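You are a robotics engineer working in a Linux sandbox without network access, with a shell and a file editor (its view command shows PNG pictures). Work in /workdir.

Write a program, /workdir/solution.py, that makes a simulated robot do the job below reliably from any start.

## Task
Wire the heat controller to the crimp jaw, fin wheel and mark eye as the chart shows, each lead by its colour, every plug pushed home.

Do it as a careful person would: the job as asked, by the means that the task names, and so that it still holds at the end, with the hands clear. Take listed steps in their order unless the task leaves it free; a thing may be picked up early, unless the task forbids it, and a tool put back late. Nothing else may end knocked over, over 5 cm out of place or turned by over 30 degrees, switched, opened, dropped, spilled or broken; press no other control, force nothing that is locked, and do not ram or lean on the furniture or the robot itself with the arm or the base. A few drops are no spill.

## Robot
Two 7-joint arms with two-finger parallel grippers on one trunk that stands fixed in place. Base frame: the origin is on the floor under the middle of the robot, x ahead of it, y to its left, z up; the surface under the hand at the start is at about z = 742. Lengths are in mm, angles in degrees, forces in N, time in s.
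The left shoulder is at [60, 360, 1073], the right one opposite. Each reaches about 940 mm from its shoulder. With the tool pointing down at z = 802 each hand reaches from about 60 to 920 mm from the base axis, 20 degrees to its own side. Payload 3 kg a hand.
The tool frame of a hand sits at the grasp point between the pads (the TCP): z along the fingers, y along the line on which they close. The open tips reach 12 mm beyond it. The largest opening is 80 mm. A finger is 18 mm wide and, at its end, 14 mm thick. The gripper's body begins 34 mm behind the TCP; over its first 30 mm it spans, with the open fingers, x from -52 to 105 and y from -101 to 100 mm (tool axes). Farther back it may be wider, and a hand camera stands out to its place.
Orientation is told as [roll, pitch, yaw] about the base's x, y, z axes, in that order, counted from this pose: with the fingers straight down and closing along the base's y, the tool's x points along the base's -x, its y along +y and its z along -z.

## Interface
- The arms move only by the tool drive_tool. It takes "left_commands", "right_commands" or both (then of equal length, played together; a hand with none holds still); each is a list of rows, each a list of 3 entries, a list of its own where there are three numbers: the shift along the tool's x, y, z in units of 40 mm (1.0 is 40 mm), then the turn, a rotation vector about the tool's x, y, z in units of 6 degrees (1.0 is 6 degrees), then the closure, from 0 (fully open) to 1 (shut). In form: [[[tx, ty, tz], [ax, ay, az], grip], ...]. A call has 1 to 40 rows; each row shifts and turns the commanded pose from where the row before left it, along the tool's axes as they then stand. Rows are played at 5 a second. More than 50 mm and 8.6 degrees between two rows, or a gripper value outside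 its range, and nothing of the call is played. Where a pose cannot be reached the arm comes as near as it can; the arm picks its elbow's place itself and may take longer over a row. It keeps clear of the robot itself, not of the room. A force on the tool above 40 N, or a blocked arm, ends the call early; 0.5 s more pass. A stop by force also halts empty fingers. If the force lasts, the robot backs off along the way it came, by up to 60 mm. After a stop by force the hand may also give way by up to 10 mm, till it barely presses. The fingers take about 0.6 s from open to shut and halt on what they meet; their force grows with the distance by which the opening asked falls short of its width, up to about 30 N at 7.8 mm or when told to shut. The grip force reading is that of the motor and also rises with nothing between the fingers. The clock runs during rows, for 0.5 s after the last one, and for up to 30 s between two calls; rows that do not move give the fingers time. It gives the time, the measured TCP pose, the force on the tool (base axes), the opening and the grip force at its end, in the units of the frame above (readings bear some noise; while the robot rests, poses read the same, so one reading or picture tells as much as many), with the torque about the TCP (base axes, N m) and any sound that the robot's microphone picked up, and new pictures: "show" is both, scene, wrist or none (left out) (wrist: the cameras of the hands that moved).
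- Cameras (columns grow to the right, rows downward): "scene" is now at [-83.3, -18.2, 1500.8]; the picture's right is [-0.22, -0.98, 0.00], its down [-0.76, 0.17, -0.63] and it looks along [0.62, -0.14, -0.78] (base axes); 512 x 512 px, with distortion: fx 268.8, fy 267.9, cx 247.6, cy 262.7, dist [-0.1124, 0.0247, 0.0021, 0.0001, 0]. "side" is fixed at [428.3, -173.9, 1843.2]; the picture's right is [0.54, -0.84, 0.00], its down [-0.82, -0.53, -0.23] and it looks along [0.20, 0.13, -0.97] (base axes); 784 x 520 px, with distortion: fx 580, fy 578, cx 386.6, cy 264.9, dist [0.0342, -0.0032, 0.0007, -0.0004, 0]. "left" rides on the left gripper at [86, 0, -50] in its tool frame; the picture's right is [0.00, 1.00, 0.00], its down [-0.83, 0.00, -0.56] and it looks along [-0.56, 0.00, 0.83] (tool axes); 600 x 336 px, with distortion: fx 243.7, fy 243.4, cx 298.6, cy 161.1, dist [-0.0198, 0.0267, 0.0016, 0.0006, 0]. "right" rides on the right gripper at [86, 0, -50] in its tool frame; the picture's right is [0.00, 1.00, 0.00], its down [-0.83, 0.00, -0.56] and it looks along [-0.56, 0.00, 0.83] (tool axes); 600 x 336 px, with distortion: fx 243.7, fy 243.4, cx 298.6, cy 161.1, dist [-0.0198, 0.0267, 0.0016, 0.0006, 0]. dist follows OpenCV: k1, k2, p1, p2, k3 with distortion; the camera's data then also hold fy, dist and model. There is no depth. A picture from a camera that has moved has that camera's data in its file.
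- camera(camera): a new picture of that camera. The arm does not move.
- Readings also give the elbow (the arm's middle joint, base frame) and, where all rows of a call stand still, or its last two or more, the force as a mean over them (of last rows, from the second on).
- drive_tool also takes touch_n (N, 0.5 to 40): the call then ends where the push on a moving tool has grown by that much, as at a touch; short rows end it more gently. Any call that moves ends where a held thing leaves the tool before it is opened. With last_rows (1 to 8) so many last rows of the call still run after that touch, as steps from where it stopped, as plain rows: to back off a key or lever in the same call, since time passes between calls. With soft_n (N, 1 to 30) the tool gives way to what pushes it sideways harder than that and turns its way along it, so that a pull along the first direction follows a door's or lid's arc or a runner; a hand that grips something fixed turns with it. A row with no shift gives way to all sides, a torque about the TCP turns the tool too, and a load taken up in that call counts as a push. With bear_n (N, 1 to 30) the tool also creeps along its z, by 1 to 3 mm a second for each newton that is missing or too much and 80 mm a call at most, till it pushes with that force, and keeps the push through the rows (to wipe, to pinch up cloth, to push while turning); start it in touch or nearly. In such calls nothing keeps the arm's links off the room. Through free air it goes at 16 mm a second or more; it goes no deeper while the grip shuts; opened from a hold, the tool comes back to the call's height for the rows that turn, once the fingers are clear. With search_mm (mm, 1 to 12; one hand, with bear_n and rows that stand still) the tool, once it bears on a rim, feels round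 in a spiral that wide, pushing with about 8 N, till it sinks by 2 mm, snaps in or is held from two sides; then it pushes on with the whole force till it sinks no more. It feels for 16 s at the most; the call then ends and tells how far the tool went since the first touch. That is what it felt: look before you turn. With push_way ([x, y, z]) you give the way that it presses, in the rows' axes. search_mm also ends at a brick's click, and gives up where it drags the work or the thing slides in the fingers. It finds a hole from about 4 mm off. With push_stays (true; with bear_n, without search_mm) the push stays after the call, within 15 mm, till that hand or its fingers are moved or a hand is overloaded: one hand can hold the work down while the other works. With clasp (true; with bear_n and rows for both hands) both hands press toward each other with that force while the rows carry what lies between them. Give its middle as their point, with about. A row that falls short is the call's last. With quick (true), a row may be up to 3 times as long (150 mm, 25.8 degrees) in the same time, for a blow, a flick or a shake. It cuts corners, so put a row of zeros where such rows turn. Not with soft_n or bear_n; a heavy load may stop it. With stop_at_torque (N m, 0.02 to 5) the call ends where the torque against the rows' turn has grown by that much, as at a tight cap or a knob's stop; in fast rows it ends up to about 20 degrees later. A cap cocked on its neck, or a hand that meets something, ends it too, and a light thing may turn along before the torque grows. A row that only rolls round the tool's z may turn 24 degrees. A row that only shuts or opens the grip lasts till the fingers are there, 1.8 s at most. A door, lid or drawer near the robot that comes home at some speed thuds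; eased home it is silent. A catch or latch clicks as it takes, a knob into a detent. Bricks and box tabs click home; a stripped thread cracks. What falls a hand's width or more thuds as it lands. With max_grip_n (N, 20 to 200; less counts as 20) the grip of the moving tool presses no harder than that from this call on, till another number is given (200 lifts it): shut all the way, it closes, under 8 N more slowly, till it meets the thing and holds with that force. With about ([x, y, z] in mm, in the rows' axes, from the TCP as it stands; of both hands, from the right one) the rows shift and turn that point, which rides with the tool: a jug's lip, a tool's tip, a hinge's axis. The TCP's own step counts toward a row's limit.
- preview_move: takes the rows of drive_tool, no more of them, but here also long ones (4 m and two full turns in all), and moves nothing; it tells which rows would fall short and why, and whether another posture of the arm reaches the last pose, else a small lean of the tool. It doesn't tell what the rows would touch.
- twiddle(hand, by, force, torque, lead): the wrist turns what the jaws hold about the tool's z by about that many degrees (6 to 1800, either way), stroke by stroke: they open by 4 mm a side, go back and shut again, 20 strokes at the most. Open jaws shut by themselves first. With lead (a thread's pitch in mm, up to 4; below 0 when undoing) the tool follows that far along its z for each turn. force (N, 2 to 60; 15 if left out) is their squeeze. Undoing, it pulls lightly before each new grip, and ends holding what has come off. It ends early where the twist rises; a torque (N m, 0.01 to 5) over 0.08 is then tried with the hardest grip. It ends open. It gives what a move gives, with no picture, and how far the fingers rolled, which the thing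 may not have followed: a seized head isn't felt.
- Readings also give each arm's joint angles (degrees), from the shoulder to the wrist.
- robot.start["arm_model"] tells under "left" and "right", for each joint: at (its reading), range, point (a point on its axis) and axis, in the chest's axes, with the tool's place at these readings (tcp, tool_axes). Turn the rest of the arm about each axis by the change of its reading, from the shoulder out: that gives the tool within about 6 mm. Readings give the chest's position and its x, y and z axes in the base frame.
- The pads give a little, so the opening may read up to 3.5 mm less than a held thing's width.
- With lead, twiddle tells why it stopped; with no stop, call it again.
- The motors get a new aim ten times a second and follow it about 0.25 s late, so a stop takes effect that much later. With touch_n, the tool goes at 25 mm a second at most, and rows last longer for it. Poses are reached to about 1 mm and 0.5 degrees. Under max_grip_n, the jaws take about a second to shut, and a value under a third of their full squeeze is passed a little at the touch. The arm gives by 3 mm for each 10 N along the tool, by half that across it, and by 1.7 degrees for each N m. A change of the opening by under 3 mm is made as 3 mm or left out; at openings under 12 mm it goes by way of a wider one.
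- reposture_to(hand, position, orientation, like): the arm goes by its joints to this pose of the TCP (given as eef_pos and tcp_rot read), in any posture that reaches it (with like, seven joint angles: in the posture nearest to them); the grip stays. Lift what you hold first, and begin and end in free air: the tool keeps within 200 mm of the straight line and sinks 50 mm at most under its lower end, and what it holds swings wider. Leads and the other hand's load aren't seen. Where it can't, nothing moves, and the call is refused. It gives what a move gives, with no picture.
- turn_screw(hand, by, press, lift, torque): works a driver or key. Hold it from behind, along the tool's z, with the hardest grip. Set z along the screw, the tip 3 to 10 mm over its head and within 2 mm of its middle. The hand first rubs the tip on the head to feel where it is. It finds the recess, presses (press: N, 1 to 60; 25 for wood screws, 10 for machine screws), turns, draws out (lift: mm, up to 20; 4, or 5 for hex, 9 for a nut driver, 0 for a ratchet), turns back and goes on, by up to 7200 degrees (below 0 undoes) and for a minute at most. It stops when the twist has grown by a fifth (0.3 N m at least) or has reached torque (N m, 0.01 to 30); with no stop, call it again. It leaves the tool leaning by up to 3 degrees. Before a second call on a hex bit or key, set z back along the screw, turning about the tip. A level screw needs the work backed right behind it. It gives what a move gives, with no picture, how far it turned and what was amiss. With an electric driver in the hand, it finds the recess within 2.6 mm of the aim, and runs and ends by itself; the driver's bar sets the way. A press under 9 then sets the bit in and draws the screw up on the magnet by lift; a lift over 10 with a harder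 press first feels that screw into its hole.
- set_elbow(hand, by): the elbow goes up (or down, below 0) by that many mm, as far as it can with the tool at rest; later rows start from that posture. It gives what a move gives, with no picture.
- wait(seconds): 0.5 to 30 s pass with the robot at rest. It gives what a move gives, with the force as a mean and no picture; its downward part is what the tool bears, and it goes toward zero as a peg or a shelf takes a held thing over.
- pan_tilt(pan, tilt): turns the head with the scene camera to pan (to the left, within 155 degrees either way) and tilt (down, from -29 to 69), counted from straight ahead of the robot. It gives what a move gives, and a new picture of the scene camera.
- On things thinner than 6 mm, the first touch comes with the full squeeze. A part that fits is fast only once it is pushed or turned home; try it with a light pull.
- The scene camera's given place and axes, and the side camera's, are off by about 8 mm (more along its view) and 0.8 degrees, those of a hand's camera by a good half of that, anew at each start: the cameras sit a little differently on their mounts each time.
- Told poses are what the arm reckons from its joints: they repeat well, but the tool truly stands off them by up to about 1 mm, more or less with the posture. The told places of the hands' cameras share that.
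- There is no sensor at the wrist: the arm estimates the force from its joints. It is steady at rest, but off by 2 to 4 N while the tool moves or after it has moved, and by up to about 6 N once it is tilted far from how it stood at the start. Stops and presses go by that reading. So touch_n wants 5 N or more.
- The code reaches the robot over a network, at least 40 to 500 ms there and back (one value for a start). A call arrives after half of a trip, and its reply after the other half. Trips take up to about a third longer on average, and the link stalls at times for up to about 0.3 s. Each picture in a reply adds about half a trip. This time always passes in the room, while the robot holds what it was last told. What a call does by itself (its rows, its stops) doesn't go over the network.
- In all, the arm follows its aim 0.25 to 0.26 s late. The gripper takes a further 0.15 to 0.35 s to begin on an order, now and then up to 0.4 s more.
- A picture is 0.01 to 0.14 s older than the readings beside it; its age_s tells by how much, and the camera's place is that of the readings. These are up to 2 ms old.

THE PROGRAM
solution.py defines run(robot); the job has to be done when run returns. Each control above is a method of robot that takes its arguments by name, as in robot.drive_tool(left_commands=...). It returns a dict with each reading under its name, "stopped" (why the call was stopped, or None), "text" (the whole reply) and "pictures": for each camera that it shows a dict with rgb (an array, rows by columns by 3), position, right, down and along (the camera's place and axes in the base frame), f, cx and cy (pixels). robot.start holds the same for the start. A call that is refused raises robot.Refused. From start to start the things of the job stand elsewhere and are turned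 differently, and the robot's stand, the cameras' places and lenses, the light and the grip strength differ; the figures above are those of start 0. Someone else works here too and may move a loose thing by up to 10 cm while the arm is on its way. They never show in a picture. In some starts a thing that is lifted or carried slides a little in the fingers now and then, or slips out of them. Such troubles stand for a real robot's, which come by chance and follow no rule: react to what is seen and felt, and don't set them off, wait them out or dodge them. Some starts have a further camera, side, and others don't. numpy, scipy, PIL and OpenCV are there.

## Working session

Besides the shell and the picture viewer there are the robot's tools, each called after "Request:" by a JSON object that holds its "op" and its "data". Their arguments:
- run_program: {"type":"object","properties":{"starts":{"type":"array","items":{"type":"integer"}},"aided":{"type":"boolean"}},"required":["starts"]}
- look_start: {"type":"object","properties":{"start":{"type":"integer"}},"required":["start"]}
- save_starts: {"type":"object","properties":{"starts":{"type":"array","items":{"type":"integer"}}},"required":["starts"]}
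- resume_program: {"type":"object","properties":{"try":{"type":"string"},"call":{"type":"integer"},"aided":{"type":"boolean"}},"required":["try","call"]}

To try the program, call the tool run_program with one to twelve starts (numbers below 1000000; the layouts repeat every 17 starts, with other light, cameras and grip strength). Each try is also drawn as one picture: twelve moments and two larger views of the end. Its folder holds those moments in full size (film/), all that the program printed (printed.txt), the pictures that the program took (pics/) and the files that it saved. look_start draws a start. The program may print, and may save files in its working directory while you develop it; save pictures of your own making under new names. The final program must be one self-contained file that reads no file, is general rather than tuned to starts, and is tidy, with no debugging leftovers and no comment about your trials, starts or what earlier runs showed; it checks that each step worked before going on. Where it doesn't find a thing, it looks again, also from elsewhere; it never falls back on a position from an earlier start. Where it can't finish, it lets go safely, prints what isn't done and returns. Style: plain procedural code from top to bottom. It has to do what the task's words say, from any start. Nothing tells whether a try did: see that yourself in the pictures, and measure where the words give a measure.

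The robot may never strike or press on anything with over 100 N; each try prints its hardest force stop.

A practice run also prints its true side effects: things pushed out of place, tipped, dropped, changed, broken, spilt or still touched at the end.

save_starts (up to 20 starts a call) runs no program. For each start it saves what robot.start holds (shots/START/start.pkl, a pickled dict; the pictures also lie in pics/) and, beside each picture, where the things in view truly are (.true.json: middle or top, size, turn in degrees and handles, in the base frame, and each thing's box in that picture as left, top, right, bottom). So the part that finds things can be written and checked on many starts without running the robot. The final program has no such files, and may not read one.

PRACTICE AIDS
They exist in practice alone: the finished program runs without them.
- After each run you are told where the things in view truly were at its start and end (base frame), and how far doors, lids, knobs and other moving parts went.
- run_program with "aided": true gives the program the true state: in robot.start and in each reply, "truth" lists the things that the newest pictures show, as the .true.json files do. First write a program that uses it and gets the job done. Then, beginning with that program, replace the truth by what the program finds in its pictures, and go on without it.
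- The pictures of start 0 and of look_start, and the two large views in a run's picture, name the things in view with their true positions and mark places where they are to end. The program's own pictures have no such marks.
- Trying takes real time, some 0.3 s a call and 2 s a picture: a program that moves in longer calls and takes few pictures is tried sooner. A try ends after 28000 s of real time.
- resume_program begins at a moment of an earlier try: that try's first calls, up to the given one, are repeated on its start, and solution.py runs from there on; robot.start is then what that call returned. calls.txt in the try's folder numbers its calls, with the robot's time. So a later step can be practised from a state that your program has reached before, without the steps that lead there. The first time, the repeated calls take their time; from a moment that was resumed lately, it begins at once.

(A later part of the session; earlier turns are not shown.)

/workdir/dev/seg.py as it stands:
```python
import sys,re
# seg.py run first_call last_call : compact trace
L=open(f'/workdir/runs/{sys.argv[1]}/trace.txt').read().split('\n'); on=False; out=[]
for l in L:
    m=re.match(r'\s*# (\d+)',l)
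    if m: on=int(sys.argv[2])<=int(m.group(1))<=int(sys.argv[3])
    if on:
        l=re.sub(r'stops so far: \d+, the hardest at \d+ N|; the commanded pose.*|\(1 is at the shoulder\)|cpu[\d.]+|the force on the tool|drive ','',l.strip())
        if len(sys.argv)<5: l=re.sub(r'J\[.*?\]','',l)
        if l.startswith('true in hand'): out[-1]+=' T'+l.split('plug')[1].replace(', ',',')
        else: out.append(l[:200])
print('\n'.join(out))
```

```bash
cd /workdir/dev && f(){ python seg.py $* | grep -v "^> \(laden\|carry\|held\|find_s\|lay_d\|lower\)\|^< \(laden_side None\|lay_down\|lower_fingers True\)" | cut -c1-135; }; sed -n '628,660p;685,690p' ../runs/015_start49/trace.txt | grep -v "^ *> \(laden\|carry\|held\|find_s\|lay_d\|lower\)" | sed 's/^ *//; s/J\[[^]]*\]//' | cut -c1-150; echo; sed -n '28,38p' ../runs/015_start48/trace.txt | sed 's/^ *//; s/J\[[^]]*\]//' | cut -c1-130
```

```text
# 279 preview every row is in reach
> plug_in  left r<796,331,-22;1.33> [controller,2]
> take  left r<796,331,-22;1.33> [790.2, 332.9, 750.4, -22.0, 45.0] 21.00
# 280 drive 750.5 l [790.7,333.1,776.7,-22.2,45.0] F[0.9,-1.2,-0.4] o21.0 
# 281 drive 751.6 l [790.3,331.5,766.8,-22.1,45.0] F[0.5,0.4,0.1] o21.0 
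# 282 drive 753.6 l [790.2,331.9,750.4,-22.2,45.0] F[1.3,0.5,0.7] o21.0 
< lower_fingers True cpu0.0
# 283 drive 754.8 l [790.2,332.3,750.5,-22.2,44.9] F[0.7,-1.1,1.2] o13.6 
true in hand red plug [7.5, 0.5, -9.5] yaw 0 tilt 90
# 284 drive 755.7 l [790.2,332.3,750.5,-22.2,44.9] F[0.8,-1.1,1.2] o13.6 
true in hand red plug [7.5, 0.5, -9.5] yaw 0 tilt 90
< take 13.60 cpu0.1
# 285 drive 762.4 l [778.2,289.3,835.2,-19.6,44.8] F[0.4,-0.4,-0.3] o13.6  stopped in row 14 (left hand): the force on the tool changed by as much as 
true in hand red plug [8.1, -0.5, -9.2] yaw 2 tilt 90
# 286 drive 764.9 l [791.1,331.6,834.7,-20.2,44.8] F[-0.4,-1.1,-1.1] o13.6 
true in hand red plug [7.4, 0.1, -9.7] yaw 2 tilt 90
< carry False cpu0.0
> put_back  left [790.3, 332.0, 750.4, -22.1, 45.0] 26.00
# 287 drive 766.0 l [791.2,331.7,834.8,-22.7,45.3] F[0.0,-0.8,-0.9] o13.6 
true in hand red plug [7.3, -0.1, -9.8] yaw 2 tilt 91
# 288 drive 771.0 l [791.2,330.7,750.9,-22.8,45.3] F[0.5,-0.2,0.2] o13.6 
true in hand red plug [7.3, -0.1, -9.9] yaw 2 tilt 91
# 289 drive 772.4 l [791.3,330.7,750.9,-22.7,44.8] F[1.0,-0.1,-0.2] o25.5 
# 290 drive 777.5 l [776.7,334.6,844.9,-22.7,44.8] F[-1.1,-1.3,-0.9] o25.5 
< laden_side None cpu0.0
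< lay_down None cpu0.0
< put_back None cpu0.0
< plug_in False cpu0.1
# 291 drive 783.7 l [711.4,344.8,948.9,-22.7,44.8] F[0.2,0.1,-1.0] o25.5 
# 304 drive 814.2 l [779.1,285.3,835.1,-13.0,45.3] F[-0.2,0.6,-0.7] o14.0  stopped in row 15 (left hand): the force on the tool changed by as much as 
true in hand red plug [7.0, -0.3, -8.1] yaw 2 tilt 90
# 305 drive 816.7 l [791.8,327.1,835.0,-13.5,45.2] F[0.9,-2.5,-0.5] o14.0 
true in hand red plug [7.3, -0.6, -8.0] yaw 2 tilt 90
< carry False cpu0.0
> put_back  left [791.9, 329.4, 750.4, -15.0, 45.0] 26.00

# 15 drive 50.9 r [739.2,76.0,758.8,38.1,45.0] F[-2.0,0.0,-0.6] o20.7  stopped in row 9 (right hand): the force on the tool change
# 16 drive 51.7 r [738.2,75.8,760.0,38.2,45.2] F[-1.3,0.8,-1.6] o20.7 
< lower_fingers True cpu0.0
# 17 drive 52.7 r [737.9,76.2,760.1,38.2,45.2] F[-1.4,1.0,-1.2] o13.8 
true in hand blue plug [5.6, -0.4, -9.1] yaw 0 tilt 89
# 18 drive 53.6 r [737.9,76.1,760.1,38.2,45.2] F[-1.2,1.1,-1.3] o13.8 
true in hand blue plug [5.6, -0.5, -9.1] yaw 0 tilt 89
< take 13.80 cpu0.1
> carry 
# 19 drive 62.0 r [744.6,-33.5,845.6,24.7,45.3] F[-0.8,2.6,-0.5] o0.0  stopped in row 19 (right hand): the held thing left the too
< carry False cpu0.0
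```

```bash
cd /workdir/dev; ls; wc -l src/*.py; cat build.sh
```

```text
ba0.py
build.sh
cal.py
cal2.py
cr.py
cz.py
dbg.py
det.py
dev006.pkl
e1.py
e2.py
e3.py
e4.py
e5.py
e6.py
e7.py
e8.py
f0.py
fs.py
geo.py
h1.py
h2.py
h3.py
k1.py
k2.py
k3.py
k4.py
kin.py
kin_body.py
l1.py
ld.py
lib0.py
lp.py
ls.py
ls2.py
ls3.py
m1.png
m2.png
m3.png
mont.py
ms.py
mv.py
old
pf.py
pics.py
pl.py
rough.pkl
rp.py
seg.py
sm.py
src
sw.py
sy.py
t0.py
t1.py
t2.py
t3.py
t4.py
top.py
trans.pk
v1.py
v2.py
v3.py
v4.py
v5.py
v6.py
w1.py
x1.py
z.png
   28 src/10_head.py
  155 src/20_geom.py
  174 src/30_dev.py
  231 src/35_leads.py
  159 src/38_move.py
  128 src/40_grip.py
  237 src/45_plan.py
  121 src/55_look.py
  355 src/60_job.py
 1588 total
#!/bin/sh
cd /workdir/dev; if [ "$1" = clean ]; then cat src/*.py > ../solution.py; else cat src/*.py dbg.py > ../solution.py; fi; python -m py_compile ../solution.py && wc -l ../solution.py
```

```bash
cd /workdir/dev; cat src/60_job.py
```

```text
# ---------------------------------------------------------------- handling a plug

NOSE = PLUG_TIP - SEATED_DEPTH
FIRM_PUSH = 29.0


def look_closely(cell, hand, sights, plug):
    """Holds the camera over a plug. Gives the sight and the plug in it, or None if it isn't there any more."""
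    right, out, _ = row_measures(cell, plug["place"] - 20.0 * ahead(plug["yaw"]))
    hover = pose_at(row_place(cell, right, max(out + 25.0, 85.0), 125.0), cell["yaw"], 27.0)
    way = [shifted(hover, 70.0 * UP), hover]
    if not drive(cell, {hand: way}, opening=FULL_OPENING, look=True):
        travel(cell, hand, shifted(hover, 90.0 * UP))
        drive(cell, {hand: way}, look=True)
    sight = read_bench(cell, view_of(cell, hand))
    sight["covered"] = merge_sights([sight] + sights)["covered"]
    lower_elbow(cell, hand)
    near = [other for other in sight["plugs"]
            if other["colour"] == plug["colour"] and np.linalg.norm(other["place"] - plug["place"]) < 30.0]
    return sight, min(near, key=lambda other: np.linalg.norm(other["place"] - plug["place"]) - 60.0 * other["score"],
                      default=None)


def approach(cell, hand, grip):
    """The poses from where the hand is to just above a grip."""
    here, above = cell["pose"][hand], shifted(grip, 26.0 * UP)
    for height in (70.0, 110.0, 170.0):
        way = [shifted(here, max(grip[2] + height - here[2], 0.0) * UP), shifted(grip, height * UP), above]
        if clearance(cell, [here] + way) > 4.0:
            break
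    return way


def lower_fingers(cell, hand, grip, feel, slack):
    """Lowers the open fingers to a grip, by way of the bench if they are to feel for it.

    Tells whether they got there, or were stopped by no more than the slack above it.
    """
    drop = fingertip_drop(grip[4])
    spare = grip[2] - drop - cell["bench"]
    doubt = 2.0 if cell["felt"] else 4.0
    goal = shifted(grip, -(spare + doubt + 2.5) * UP) if feel else grip
    if drive(cell, {hand: [goal]}, stride=3.0, touch_n=6.5):
        return not feel
    level = cell["frame"][hand][0][2] - drop
    if not cell["reply"]["stopped"] or level > cell["bench"] + max(doubt, spare + slack):
        return False
    if level > cell["bench"] + doubt:
        return True
    if feel and hand not in cell["felt"]:
        cell["felt"][hand] = level
        cell["bench"] = float(np.mean(list(cell["felt"].values())))
    return drive(cell, {hand: [pose_at((*grip[:2], level + drop + spare), *grip[3:])]})


def take(cell, hand, plug, grip, opening, hold=None):
    """Grips a plug, or its cable at a hold, after a last look. Gives the opening then, or None."""
    drive(cell, {hand: approach(cell, hand, grip)}, opening=opening, stride=25.0, look=True)
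    if np.linalg.norm(cell["frame"][hand][0] - grip[:3] - 26.0 * UP) > 4.0:
        return None
    view = view_of(cell, hand)
    mask = lead_masks(cell, view, slack=8.0)[plug["colour"]]
    if opening == CABLE_OPENING:
        across = np.arange(-8.0, 8.1, 0.5)
        strip = plane_grid(np.append(grip[:2], cell["bench"] + 3.0), rightward(grip[3]), ahead(grip[3]), across, np.arange(-6.0, 6.1))
        shares = sample(view, mask, strip).mean(axis=0)
        if shares.sum() < 4.0:
            return None
        grip = shifted(grip, np.average(across, weights=shares) * rightward(grip[3]))
    else:
        seen = fit_plug(view, mask, plug["place"])
        turned = wrap(seen["yaw"] - plug["yaw"])
        if seen["score"] < 0.7 or abs(turned) > 12.0 or np.linalg.norm(seen["place"] - plug["place"]) > 7.0:
            return None
        grip = grip + np.append(seen["place"] - plug["place"], (turned, 0.0))
    if abs(cell["reply"][hand + "_opening"] - opening) > 2.0:
        set_opening(cell, hand, opening)
    drive(cell, {hand: [shifted(grip, 17.0 * UP)]})
    if not lower_fingers(cell, hand, grip, hand not in cell["felt"] or opening == CABLE_OPENING, 4.5 if hold else 1.0):
        return None
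    return set_opening(cell, hand, 0.0)


def let_go(cell, hand, opening):
    """Opens the fingers and draws them up clear; where a cable catches on them, goes back and slips out from under it."""
    for _ in range(4):
        set_opening(cell, hand, opening)
        here, idle = cell["pose"][hand], np.array(cell["reply"][hand + "_contact_force"])
        at_sockets = row_measures(cell, here[:3])[1] < 60.0
        clear = shifted(here, max(cell["bench"] + 110.0 - here[2], 30.0) * UP - 15.0 * at_sockets * ahead(cell["yaw"]))
        drive(cell, {hand: [shifted(here, 18.0 * UP), clear]}, stride=5.0, look=True, touch_n=9.0)
        side = laden_side(cell, hand)
        if side is None:
            if not cell["reply"]["stopped"]:
                return
            pull = (cell["reply"][hand + "_contact_force"] - idle) * [1.0, 1.0, 0.0]
            side = pull / (np.linalg.norm(pull) + 1.0)
        way = [clear, shifted(here, 4.0 * UP), shifted(here, 4.0 * UP + 25.0 * side)]
        drive(cell, {hand: way if clearance(cell, way) > 3.0 else way[:2]}, stride=5.0, touch_n=9.0)
        opening = opening if at_sockets else 60.0


def lay_down(cell, hand, opening):
    """Lowers what the hand holds onto the bench under it and lets go."""
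    here = cell["pose"][hand]
    low = pose_at((*here[:2], cell["bench"] + fingertip_drop(here[4]) + 2.0), *here[3:])
    drive(cell, {hand: [low]}, stride=4.0, touch_n=7.0)
    let_go(cell, hand, opening)


def holds_something(cell, hand):
    return cell["reply"][hand + "_opening"] > 1.5


def carry(cell, hand, way, look=False):
    """Carries what the hand holds along a way, and tells whether it got there; if it is held back, it gives way a little."""
    start = cell["pose"][hand]
    if drive(cell, {hand: way}, stride=12.0, look=look, touch_n=13.0) and holds_something(cell, hand):
        return True
    if holds_something(cell, hand):
        here = cell["pose"][hand]
        back = np.append(start[:2] - here[:2], 0.0)
        eased = shifted(here, back * min(45.0 / (np.linalg.norm(back) + 1.0), 1.0))
        if clearance(cell, [here, eased]) > 3.0:
            drive(cell, {hand: [eased]}, stride=12.0, touch_n=13.0)
    return False


def put_back(cell, hand, grip, opening):
    """Lays what the hand still holds down: where it is if there is room, else where it was taken."""
    if not holds_something(cell, hand):
        let_go(cell, hand, 40.0)
        return
    here = cell["pose"][hand]
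    if row_measures(cell, here[:3])[1] < 100.0 or clearance(cell, [here, np.append(here[:2], np.append(grip[2], here[3:]))]) < 4.0:
        height = max(here[2], grip[2] + CARRY_RISE)
        drive(cell, {hand: [shifted(here, (height - here[2]) * UP), shifted(grip, (height - grip[2]) * UP)]},
              stride=12.0, touch_n=13.0)
    lay_down(cell, hand, opening)


def shift_plug(cell, hand, plug, way):
    """Moves a plug in one of the shifting ways. Tells whether it did."""
    width = take(cell, hand, plug, way["grip"], way["opening"], way["hold"])
    if width is None or not (1.5 < width < 6.0 if way["opening"] == CABLE_OPENING else 9.0 < width < 15.2):
        let_go(cell, hand, way["opening"] + 3.0)
        return False
    opening = 42.0 if way["opening"] == CABLE_OPENING else 26.0
    if not carry(cell, hand, way["carry"]):
        put_back(cell, hand, way["grip"], 42.0)
        return False
    lay_down(cell, hand, opening)
    return True


def held_tip(cell, hand, view, colour):
    """How far the held plug's tip stands before the TCP, or None if the picture doesn't show it held."""
    mask = lead_masks(cell, view, slack=8.0)[colour]
    place, axes = cell["frame"][hand]
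    yaw, backs = pose_of((place, axes), cell["yaw"])[3], np.arange(-4.0, 18.0, 0.25)
    along, across = np.meshgrid(np.arange(-5.75, 6.0, 0.5), np.arange(-3.0, 3.1, 1.0))
    edge = place + (PLUG_RADIUS - GRIP_RISE) * UP + (along[..., None] + 7.0) * ahead(yaw) + across[..., None] * rightward(yaw)
    steps = [(sample(view, mask, edge + back * ahead(yaw)) * -np.sign(along)).mean() * 2 for back in backs]
    return PLUG_TIP + backs[np.argmax(steps)] if max(steps) > 0.4 else None


def heard_snap(cell):
    return "snap" in str(cell["reply"].get("heard"))


def ease_off(cell, hand):
    """Takes the push off a hand that presses toward the devices."""
    forward = ahead(cell["yaw"])
    ahead_by = (cell["pose"][hand][:3] - cell["frame"][hand][0]) @ forward
    if ahead_by > 1.0:
        drive(cell, {hand: [shifted(cell["pose"][hand], (1.0 - ahead_by) * forward)]}, stride=4.0, pressing=True)


def push_home(cell, hand, home, short):
    """Pushes the held plug step by step toward the pose where it is home, from so far short of it.

    Ends at the snap, under a firm push or where the plug bears on the rim. Tells whether it snapped.
    """
    forward, idle = ahead(cell["yaw"]), np.array(cell["reply"][hand + "_contact_force"])
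    while short > -16.0:
        stopped = not drive(cell, {hand: [shifted(home, -short * forward)]}, stride=2.0, pressing=True)
        left = (home[:3] - cell["frame"][hand][0]) @ forward
        force = (idle - cell["reply"][hand + "_contact_force"]) @ forward
        if heard_snap(cell) or stopped or force > FIRM_PUSH or (force > 9.0 and left > NOSE - 1.5) or left < -NOSE:
            break
        short -= min(2.5, (FIRM_PUSH + 3.0 - force) / 5.0)
    snapped = heard_snap(cell)
    ease_off(cell, hand)
    return snapped


def feel_home(cell, hand, home):
    """Feels round for the hole with a plug that bears on the rim, and pushes on. Tells whether it snapped in."""
    way = cell["frame"][hand][1].T @ ahead(cell["yaw"])
    note_reply(cell, cell["robot"].drive_tool(**{hand + "_commands": [[[0, 0, 0], [0, 0, 0], 1.0]] * 3},
                                              bear_n=FIRM_PUSH, search_mm=8.0, push_way=way.tolist()))
    cell["aim"][hand], cell["pose"][hand] = cell["frame"][hand], pose_of(cell["frame"][hand], cell["yaw"])
    short = (home[:3] - cell["frame"][hand][0]) @ ahead(cell["yaw"])
    return bool(cell["reply"]["stopped"]) and (heard_snap(cell) or (short < NOSE - 2.5 and push_home(cell, hand, home, short)))


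def insert(cell, hand, colour, socket, height):
    """Lines the held plug up with its socket and pushes it home. Tells whether it is home."""
    forward, before = ahead(cell["yaw"]), cell["pose"][hand]
    view = view_of(cell, hand)
    tip = held_tip(cell, hand, view, colour)
    mouth = find_socket(cell, view, socket, np.append(socket_place(cell, socket)[:2], height - GRIP_RISE))
    if tip is None or mouth is None or not 12.0 < cell["reply"][hand + "_opening"] < 15.0 or not 27.5 < tip < 42.0:
        return False
    entry = pose_at(mouth - tip * forward + GRIP_RISE * UP, cell["yaw"], WORK_TILT)
    near = shifted(entry, -5.0 * forward)
    if drive(cell, {hand: [shifted(entry, -14.0 * forward), near]}, stride=5.0, touch_n=10.0):
        miss = near[:3] - cell["frame"][hand][0]
        home = shifted(entry, NOSE * forward + 0.6 * (miss - (miss @ forward) * forward))
        if push_home(cell, hand, home, NOSE - 2.0) or feel_home(cell, hand, home):
            cell["shifts"][colour] = []
            place = cell["frame"][hand][0] + (tip - PLUG_TIP - GRIP_BACK) * forward
            cell["seated"][socket] = {"hand": hand, "grip": pose_at(place, cell["yaw"], WORK_TILT)}
            return True
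    drive(cell, {hand: [shifted(cell["pose"][hand], -22.0 * forward), before]}, stride=6.0)
    return False


def plug_in(cell, hand, plug, socket):
    """Takes a plug from the bench and pushes it home in the socket. Tells whether it did."""
    width = take(cell, hand, plug, grip_pose(cell, plug), PLUG_OPENING)
    if width is None or not 12.0 < width < 15.0:
        let_go(cell, hand, PLUG_OPENING + 3.0)
        note_failure(cell, plug["colour"], plug["place"], "plug")
        return False
    grip, height = cell["pose"][hand], cell["frame"][hand][0][2] + SOCKET_HEIGHT - PLUG_RADIUS
    way = carry_way(cell, grip, socket)
    if way and carry(cell, hand, way, look=True) and insert(cell, hand, plug["colour"], socket, height):
        let_go(cell, hand, 26.0)
        return True
    put_back(cell, hand, grip, 26.0)
    note_failure(cell, plug["colour"], plug["place"], "plug", 0.5)
    return False


def press_again(cell, socket):
    """Grips a seated plug and presses it home once more; if the fingers find none, the socket counts as empty again."""
    hand, grip = cell["seated"][socket]["hand"], cell["seated"][socket]["grip"]
    if not drive(cell, {hand: approach(cell, hand, grip)}, opening=26.0, stride=25.0):
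        return
    if drive(cell, {hand: [grip]}, stride=4.0, touch_n=8.0):
        if set_opening(cell, hand, 0.0) > 8.0:
            push_home(cell, hand, grip, -2.5)
        else:
            del cell["seated"][socket]
    let_go(cell, hand, 26.0)


# ---------------------------------------------------------------- the job

ROUNDS = 80


def attempt(cell, hand, sights, plug, socket, spot):
    """Has one hand plug a plug in, or move it to the spot if one is given. Tells whether the other hand need not try."""
    sight, seen = look_closely(cell, hand, sights, plug)
    if seen is None:
        note_failure(cell, plug["colour"], plug["place"], "look")
        return True
    if np.linalg.norm(seen["place"] - plug["place"]) < 8.0 and abs(wrap(seen["yaw"] - plug["yaw"])) < 10.0:
        seen["score"] = max(seen["score"], plug["score"])
    if spot is None:
        if not ready_to_plug(cell, sight, seen, socket):
            note_failure(cell, plug["colour"], plug["place"], "plug")
            return True
        grip = grip_pose(cell, seen)
        way = approach(cell, hand, grip) + [grip] + carry_way(cell, grip, socket) + [socket_pose(cell, socket, -16.0)]
        if not in_reach(cell, hand, way):
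            return False
        plug_in(cell, hand, seen, socket)
        return True
    for way, _ in zip(shifting_ways(cell, sight, seen, spot), range(14)):
        if in_reach(cell, hand, approach(cell, hand, way["grip"]) + [way["grip"]] + way["carry"] + [way["laid"]]):
            shift_plug(cell, hand, seen, way)
            note_failure(cell, plug["colour"], way["hold"]["place"], "hold")
            return True
    return False


def work_on(cell, sights, plug, socket, spot):
    """Makes a move with the nearer hand, or else with the other one if that isn't too far from its side."""
    sides = np.array([plug["place"][1], (spot["place"] if spot else socket_place(cell, socket))[1]])
    if spot:
        cell["shifts"][plug["colour"]].append(spot["place"])
    for rank, hand in enumerate(sorted(HANDS, key=lambda hand: -SIDE[hand] * sides.mean())):
        if rank == 0 or (SIDE[hand] * sides).min() > -220.0:
            idle = HANDS[1 - HANDS.index(hand)]
            travel(cell, idle, rest_pose(cell, idle))
            settled = attempt(cell, hand, sights, plug, socket, spot)
            travel(cell, hand, survey_pose(cell, hand, 0))
            if settled:
                return
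    note_failure(cell, plug["colour"], plug["place"], *(("look", 0.2) if spot else ("plug", 1.0)))


def try_seats(cell, sockets):
    """Has the hands that seated these plugs try them again. Tells whether they are all still in."""
    for hand, idle in (HANDS, HANDS[::-1]):
        own = [socket for socket, seat in cell["seated"].items() if socket in sockets and seat["hand"] == hand]
        if own:
            travel(cell, idle, rest_pose(cell, idle))
            travel(cell, hand, survey_pose(cell, hand, 0))
            for socket in sorted(own, key=lambda socket: -SIDE[hand] * socket_place(cell, socket)[1]):
                press_again(cell, socket)
                lower_elbow(cell, hand)
            travel(cell, hand, survey_pose(cell, hand, 0))
    return all(socket in cell["seated"] for socket in sockets)


def wire_all(cell):
    """Surveys the bench and makes one move, again and again, till every plug is seated or the rounds are used up."""
    for hand in HANDS:
        take_posture(cell, hand, shifted(survey_pose(cell, hand, 0), 25.0 * UP))
    for number in range(ROUNDS):
        cell["sway"] = (0.0, 40.0, -40.0)[number % 3]
        sights = survey_bench(cell)
        complete = len(cell["seated"]) == 2 * len(CHART)
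        if not try_seats(cell, [socket for colour, sockets in CHART.items() for socket in sockets if socket in cell["seated"]
                                and (complete or not still_seated(cell, sights, colour, socket))]):
            continue
        if complete:
            return
        move = choose_move(cell, merge_sights(sights))
        if move:
            work_on(cell, sights, *move)


def run(robot):
    cell = {"robot": robot, "bench": BENCH_NOMINAL, "sway": 0.0, "frame": {}, "closure": dict.fromkeys(HANDS, 0.0), "mount": {},
            "seated": {}, "felt": {}, "failures": [], "shifts": {colour: [] for colour in COLOURS}}
    note_reply(cell, robot.start)
    cell["aim"] = dict(cell["frame"])
    cell["pose"] = {hand: pose_of(cell["frame"][hand], 180.0) for hand in HANDS}
    if not find_devices(cell):
        print("Not done: the devices were not found, so no lead is plugged in.")
        return
    wire_all(cell)
    for hand in HANDS:
        travel(cell, hand, rest_pose(cell, hand))
    for colour, sockets in CHART.items():
        for socket in sockets:
            if socket not in cell["seated"]:
                print(f"Not done: the {colour} lead is not plugged into {socket[0]} {socket[1]}.")
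```

```bash
cd /workdir/dev; cat src/10_head.py src/20_geom.py src/30_dev.py
```

```text
"""Wires the heat controller to the crimp jaw, the fin wheel and the mark eye.

Lengths are in mm, angles in degrees, forces in N; places are in the base frame.
"""
from itertools import combinations, product

import cv2
import numpy as np
from scipy.ndimage import map_coordinates
from scipy.optimize import least_squares, minimize
from scipy.spatial import cKDTree
from scipy.spatial.transform import Rotation

HANDS = ("left", "right")
SIDE = {"left": 1.0, "right": -1.0}
SHOULDERS = np.array([[60.0, 360.0, 0.0], [60.0, -360.0, 0.0]])
UP = np.array([0.0, 0.0, 1.0])
TOOL_DOWN = np.diag([-1.0, 1.0, -1.0])

# The wiring chart: a lead's colour, and the two sockets that it joins.
CHART = {
    "green": (("controller", "1"), ("crimp jaw", "probe")),
    "red": (("controller", "2"), ("crimp jaw", "heat")),
    "yellow": (("controller", "3"), ("mark eye", "signal")),
    "blue": (("controller", "4"), ("fin wheel", "probe")),
    "orange": (("controller", "5"), ("fin wheel", "heat")),
}
COLOURS = tuple(CHART)


# ---------------------------------------------------------------- geometry

def turn(axis, angle):
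    return Rotation.from_euler(axis, angle, degrees=True).as_matrix()


def ahead(yaw):
    return np.array([np.cos(np.radians(yaw)), np.sin(np.radians(yaw)), 0.0])


def rightward(yaw):
    return ahead(yaw - 90.0)


def bearing(vector):
    return float(np.degrees(np.arctan2(vector[1], vector[0])))


def wrap(angle):
    return (angle + 180.0) % 360.0 - 180.0


def ramp(value, low, high):
    return np.clip((value - low) / (high - low), 0.0, 1.0)


def pose_at(place, yaw, tilt):
    """A hand's pose: its camera is on the side toward yaw, and its fingers lean that way by tilt."""
    return np.array([*place, yaw, tilt], float)


def shifted(pose, shift):
    return pose + np.append(shift, (0.0, 0.0))


def frame_of(pose):
    return pose[:3], turn("z", pose[3]) @ turn("y", -pose[4]) @ TOOL_DOWN @ turn("z", 180.0)


def pose_of(frame, near_yaw):
    place, axes = frame
    yaw = near_yaw + wrap(bearing(axes[:, 1]) + 90.0 - near_yaw)
    return pose_at(place, yaw, np.degrees(np.arctan2(axes[:, 2] @ ahead(yaw), -axes[2, 2])))


def poses_along(start, goals, stride, swing):
    """Steps that lead from start through the goals, none longer than stride or turning by more than swing."""
    poses = []
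    for goal in goals:
        change = goal - start
        count = int(np.ceil(max(np.linalg.norm(change[:3]) / stride, np.hypot(*change[3:]) / swing, 0.5)))
        poses.extend(np.linspace(start, goal, count + 1)[1:])
        start = goal
    return poses


def along_and_across(points, place, yaw):
    return (points - place) @ ahead(yaw), (points - place) @ rightward(yaw)


def told_frame(reply, hand):
    axes = Rotation.from_euler("xyz", reply[hand + "_tcp_rot"], degrees=True).as_matrix() @ TOOL_DOWN
    return np.array(reply[hand + "_eef_pos"], float), axes


def angle_between(axes, other):
    return float(np.degrees(Rotation.from_matrix(axes.T @ other).magnitude()))


# ---------------------------------------------------------------- pictures

def make_view(picture, mount_error=(0.0, 0.0, 0.0)):
    """A picture with its camera; mount_error is given in the camera's own axes."""
    left, _, right = np.linalg.svd(np.array([picture["right"], picture["down"], picture["along"]], float))
    axes = left @ right
    rgb = np.asarray(picture["rgb"], np.float32)
    return {"rgb": rgb, "log": np.log(rgb.mean(axis=2) + 12.0), "axes": axes,
            "place": np.array(picture["position"], float) + np.asarray(mount_error) @ axes,
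            "focal": np.array([picture["f"], picture.get("fy", picture["f"])]),
            "centre": np.array([picture["cx"], picture["cy"]]),
            "dist": np.array(picture.get("dist", np.zeros(5)), float)}


def project(view, points):
    """The pixels of points, and whether they lie in the picture."""
    local = (points - view["place"]) @ view["axes"].T
    depth = np.maximum(local[..., 2], 1.0)
    x, y = np.clip(local[..., 0] / depth, -3, 3), np.clip(local[..., 1] / depth, -3, 3)
    k1, k2, p1, p2, k3 = view["dist"]
    r = x * x + y * y
    gain = 1 + r * (k1 + r * (k2 + r * k3))
    u = view["focal"][0] * (x * gain + 2 * p1 * x * y + p2 * (r + 2 * x * x)) + view["centre"][0]
    v = view["focal"][1] * (y * gain + p1 * (r + 2 * y * y) + 2 * p2 * x * y) + view["centre"][1]
    height, width = view["log"].shape
    return u, v, (local[..., 2] > 1) & (u >= 0) & (v >= 0) & (u <= width - 1) & (v <= height - 1)


def sample(view, image, points):
    u, v, _ = project(view, points)
    return map_coordinates(image, [v, u], order=1, mode="nearest")


def plane_grid(origin, across, along, columns, rows):
    return origin + columns[None, :, None] * across + rows[:, None, None] * along


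def rectify(view, image, grid):
    """The image as it falls on a grid of points, and which of them are in the picture."""
    u, v, inside = project(view, grid)
    return cv2.remap(image, u.astype(np.float32), v.astype(np.float32), cv2.INTER_LINEAR,
                     borderMode=cv2.BORDER_REPLICATE), inside


def blur(image, sigma):
    return cv2.GaussianBlur(image, (0, 0), sigma)


def finger_edges(opening):
    """Points on the fingers' edges (tool axes), with the way to their brighter side and a weight."""
    edges = (((9, 8.75, -3.5), (9, 8.75, 9.0), (0, 1, 0), 1.0),
             ((6, 8.0, -4.9), (-7, 8.0, -4.9), (0, 0.55, -0.83), 1.0),
             ((9, 13.75, -3.5), (9, 13.75, 9.0), (0, -1, 0), 0.5),
             ((9, 16.0, -6.0), (9, 22.5, -15.6), (0, -0.83, -0.55), 0.5),
             ((9, 9.7, 10.6), (9, 12.8, 10.6), (0, 0, -1), 0.3))
    points, ways, weights = [], [], []
    for side in (1, -1):
        mirror = np.array([1, side, 1])
        for first, last, way, weight in edges:
            points.append((np.linspace(first, last, 8) + [0, opening / 2, 0]) * mirror)
            ways.append(np.tile(way * mirror, (8, 1)))
            weights.append(np.full(8, weight))
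    return np.concatenate(points), np.concatenate(ways), np.concatenate(weights)


def find_mount_error(reply, hand):
    """How far a hand's camera stands off its told place, from where its fingers show, and the fit's contrast."""
    view = make_view(reply["pictures"][hand])
    place, axes = told_frame(reply, hand)
    points, ways, weights = finger_edges(reply[hand + "_opening"])
    points, ways = place + points @ axes.T, ways @ axes.T

    def contrast(errors, image, reach):
        moved = points - (errors @ view["axes"])[..., None, :]
        step = sample(view, image, moved + reach * ways) - sample(view, image, moved - reach * ways)
        return np.tanh(step / 1.5) @ weights / weights.sum()

    span = np.arange(-14.0, 14.1, 1.0)
    errors = np.stack(np.meshgrid(span, span, 2 * span), axis=-1).reshape(-1, 3)
    error = errors[np.argmax(contrast(errors, blur(view["log"], 1.2), 1.3))]
    image = blur(view["log"], 0.8)
    fit = minimize(lambda e: -contrast(e, image, 0.5), error, method="Nelder-Mead",
                   options={"initial_simplex": error + np.vstack([np.zeros(3), 0.7 * np.eye(3)]), "xatol": 0.02})
    return fit.x, float(contrast(fit.x, image, 1.3))


# ---------------------------------------------------------------- the devices

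SOCKET_HEIGHT = 45.0
BENCH_NOMINAL = 742.0

# Faces are told from the middle of their row of sockets: to the right and up. A patch is
# (left, right, bottom, top, brightness); a solid is (half width, front, back, top), counted back from the face.
DEVICES = {
    "controller": {
        "sockets": {"1": -90.0, "2": -45.0, "3": 0.0, "4": 45.0, "5": 90.0},
        "face": (121.0, -34.0, 82.0), "paint": (0.75, 0.74, 0.68),
        "patches": [(-95, -25, 42, 72, 0.05), (25, 95, 42, 72, 0.05)]
                   + [(u - 12, u + 12, 13.5, 29.5, 0.85) for u in range(-90, 91, 45)]
                   + [(u - 3, u + 3, 16.5, 26.5, 0.45) for u in range(-90, 91, 45)],
        "solids": [(126.0, 0.0, 110.0, 105.0)]},
    "crimp jaw": {
        "sockets": {"heat": -26.0, "probe": 26.0},
        "face": (62.0, -33.0, 53.0), "paint": (0.14, 0.24, 0.32),
        "patches": [(-60, 60, 33, 50, 0.85), (-48.5, -3.5, 14, 28, 0.85), (3.5, 48.5, 14, 28, 0.85),
                    (-43, 43, 36.5, 46.5, 0.5), (-42.5, -9.5, 17, 25, 0.5), (8, 44, 17.5, 24.5, 0.5)],
        "solids": [(64.0, 0.0, 80.0, 56.0), (60.0, 18.0, 65.0, 92.0)]},
    "fin wheel": {
        "sockets": {"heat": -26.0, "probe": 26.0},
        "face": (58.0, -33.0, 53.0), "paint": (0.07, 0.22, 0.08),
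        "patches": [(-56.5, 56.5, 33, 50, 0.85), (-48.5, -3.5, 14, 28, 0.85), (3.5, 48.5, 14, 28, 0.85),
                    (-43, 43, 36.5, 46.5, 0.5), (-42.5, -9.5, 17, 25, 0.5), (8, 44, 17.5, 24.5, 0.5)],
        "solids": [(61.0, 0.0, 80.0, 56.0), (54.0, 10.0, 65.0, 85.0)]},
    "mark eye": {
        "sockets": {"signal": 0.0},
        "face": (29.0, -33.0, 53.0), "paint": (0.06, 0.06, 0.07),
        "patches": [(-26.5, 26.5, 33, 50, 0.85), (-22.5, 22.5, 14, 28, 0.85),
                    (-22, 22, 38.5, 44.5, 0.5), (-19, 19, 17.5, 24.5, 0.5)],
        "solids": [(32.0, 0.0, 80.0, 56.0), (16.0, 15.0, 70.0, 92.0)]},
}


def draw_face(name, step):
    """How a device's face looks, at step mm a pixel, with its columns' and rows' places."""
    device = DEVICES[name]
    half, bottom, top = device["face"]
    columns = step * np.arange(-int(half / step), int(half / step) + 1)
    rows = step * np.arange(int(top / step), int(bottom / step) - 1, -1)
    fine = (np.arange(4) - 1.5) / 4 * step
    u, v = np.meshgrid((columns[:, None] + fine).ravel(), (rows[:, None] - fine).ravel())
    face = np.empty(u.shape + (3,), np.float32)
    face[:] = device["paint"]
    for left, right, low, high, brightness in device["patches"]:
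        face[(u > left) & (u < right) & (v > low) & (v < high)] = brightness
    for offset in device["sockets"].values():
        radius = np.hypot(u - offset, v)
        face[(radius > 7.5) & (radius < 10.0)] = 0.3
        face[radius < 4.6] = 0.02
    return cv2.resize(face, (len(columns), len(rows)), interpolation=cv2.INTER_AREA), columns, rows


def tint(rgb):
    grey = np.mean(rgb, axis=-1, keepdims=True)
    return (rgb - grey) / (grey + 0.05)


def search_device(name, views, planes, reach):
    """Where a device's face shows best, by pattern and paint, in upright planes given as (point, yaw)."""
    step = 3.0
    face, face_columns, face_rows = draw_face(name, step)
    pattern = blur(np.sqrt(face).mean(axis=2), 0.7)
    columns = np.arange(-reach, reach, step)
    rows = np.arange(face_rows[0] + 24.0, face_rows[-1] - 25.0, -step)
    images = [np.sqrt(blur(view["rgb"], 0.7) / 255.0) for view in views]
    best = {"score": -9.0}
    for point, yaw in planes:
        grid = plane_grid(point, rightward(yaw), UP, columns, rows)
        strips = [rectify(view, image, grid) for view, image in zip(views, images)]
        seen = sum(inside.astype(np.float32) for _, inside in strips)
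        merged = sum(strip * inside[..., None] for strip, inside in strips) / np.maximum(seen, 1.0)[..., None]
        scores = cv2.matchTemplate(merged.mean(axis=2), pattern, cv2.TM_CCOEFF_NORMED)
        paint = tint(cv2.blur(merged, (19, 5)))[len(face_rows) - 5:, len(face_columns) // 2:]
        paint = paint[:scores.shape[0], :scores.shape[1]]
        scores -= 0.6 * np.linalg.norm(paint - tint(np.sqrt(DEVICES[name]["paint"])), axis=2)
        scores -= cv2.matchTemplate((seen == 0).astype(np.float32), np.ones_like(pattern), cv2.TM_CCORR)
        row, column = np.unravel_index(np.argmax(scores), scores.shape)
        if scores[row, column] > best["score"]:
            best = {"score": float(scores[row, column]), "yaw": yaw,
                    "place": grid[row, column] - face_columns[0] * rightward(yaw) - face_rows[0] * UP}
    return best


def search_controller(views):
    level = (BENCH_NOMINAL + SOCKET_HEIGHT) * UP
    planes = [(distance * ahead(yaw) + level, yaw)
              for yaw in np.arange(-36.0, 37.0, 9.0) for distance in np.arange(560.0, 1000.0, 9.0)]
    return search_device("controller", views, planes, 750.0)


def search_beside(name, controller, views):
    """Looks for a device in the row that the controller stands in."""
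    planes = [(controller["place"] + depth * ahead(controller["yaw"]), controller["yaw"])
              for depth in np.arange(-48.0, 49.0, 6.0)]
    return search_device(name, views, planes, 560.0)


def fit_device(name, guess, views):
    """Refines a device's place and yaw till its drawn face matches every view that shows it whole."""
    step = 1.0
    face, columns, rows = draw_face(name, step)
    values = np.append(guess["place"], guess["yaw"])

    def grid_at(values):
        return plane_grid(values[:3], rightward(values[3]), UP, columns, rows)

    def standard(patch):
        return ((patch - patch.mean()) / (patch.std() + 1e-6)).ravel()

    def misfit(values, sigma):
        grid = grid_at(values)
        pattern = standard(blur(np.sqrt(face).mean(axis=2), sigma + 0.5))
        return np.concatenate([standard(blur(sample(view, image, grid), sigma)) - pattern
                               for view, image in zip(views, images)])

    views = [view for view in views if project(view, grid_at(values))[2].mean() > 0.98]
    if len(views) < 2:
        return None
    images = [np.sqrt(view["rgb"]).mean(axis=2) for view in views]
    for sigma in (3.0, 1.0):
        fit = least_squares(misfit, values, args=(sigma,), loss="soft_l1", f_scale=0.5, max_nfev=25)
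        values = fit.x
    return {"place": values[:3], "yaw": float(values[3]), "score": float(1 - np.mean(fit.fun ** 2) / 2)}


def socket_place(cell, socket):
    name, label = socket
    return cell["devices"][name] + DEVICES[name]["sockets"][label] * rightward(cell["yaw"])


def row_place(cell, right, out, up):
    """A place told from the controller: to the right, out from its face, and up from the bench."""
    place = cell["devices"]["controller"] + right * rightward(cell["yaw"]) - out * ahead(cell["yaw"])
    return np.append(place[:2], cell["bench"] + up)


def row_measures(cell, points):
    """The inverse of row_place."""
    along, across = along_and_across(points, cell["devices"]["controller"], cell["yaw"])
    return np.stack([across, -along, points[..., 2] - cell["bench"]], axis=-1)


def device_boxes(cell):
    """The devices' solids as their lowest and highest row measures."""
    boxes = []
    for name, place in cell["devices"].items():
        right, out, _ = row_measures(cell, place)
        for half, front, back, top in DEVICES[name]["solids"]:
            boxes.append([[right - half, out - back, 0.0], [right + half, out - front, SOCKET_HEIGHT + top]])
    return np.array(boxes)


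def find_socket(cell, view, socket, guess):
    """Where a socket is, by its ring and label in a close picture, or None."""
    step, yaw = 0.5, cell["yaw"]
    face, columns, rows = draw_face(socket[0], step)
    columns = columns - DEVICES[socket[0]]["sockets"][socket[1]]
    pattern = np.sqrt(face).mean(axis=2)[(rows > -14) & (rows < 31)][:, np.abs(columns) < 25]
    rows, columns = rows[(rows > -14) & (rows < 31)], columns[np.abs(columns) < 25]
    pattern, image = blur(pattern, 1.5), np.sqrt(view["rgb"]).mean(axis=2)
    wide = np.arange(columns[0] - 12.0, columns[-1] + 12.1, step)
    best = (0.6, None)
    for depth in np.arange(-12.0, 12.1, 0.5):
        origin = guess + depth * ahead(yaw)
        strip = blur(rectify(view, image, plane_grid(origin, rightward(yaw), UP, wide, rows))[0], 1.0)
        scores = cv2.matchTemplate(strip, pattern, cv2.TM_CCOEFF_NORMED)[0]
        if scores.max() > best[0]:
            best = (scores.max(), origin + (wide[np.argmax(scores)] - columns[0]) * rightward(yaw))
    return best[1]
```

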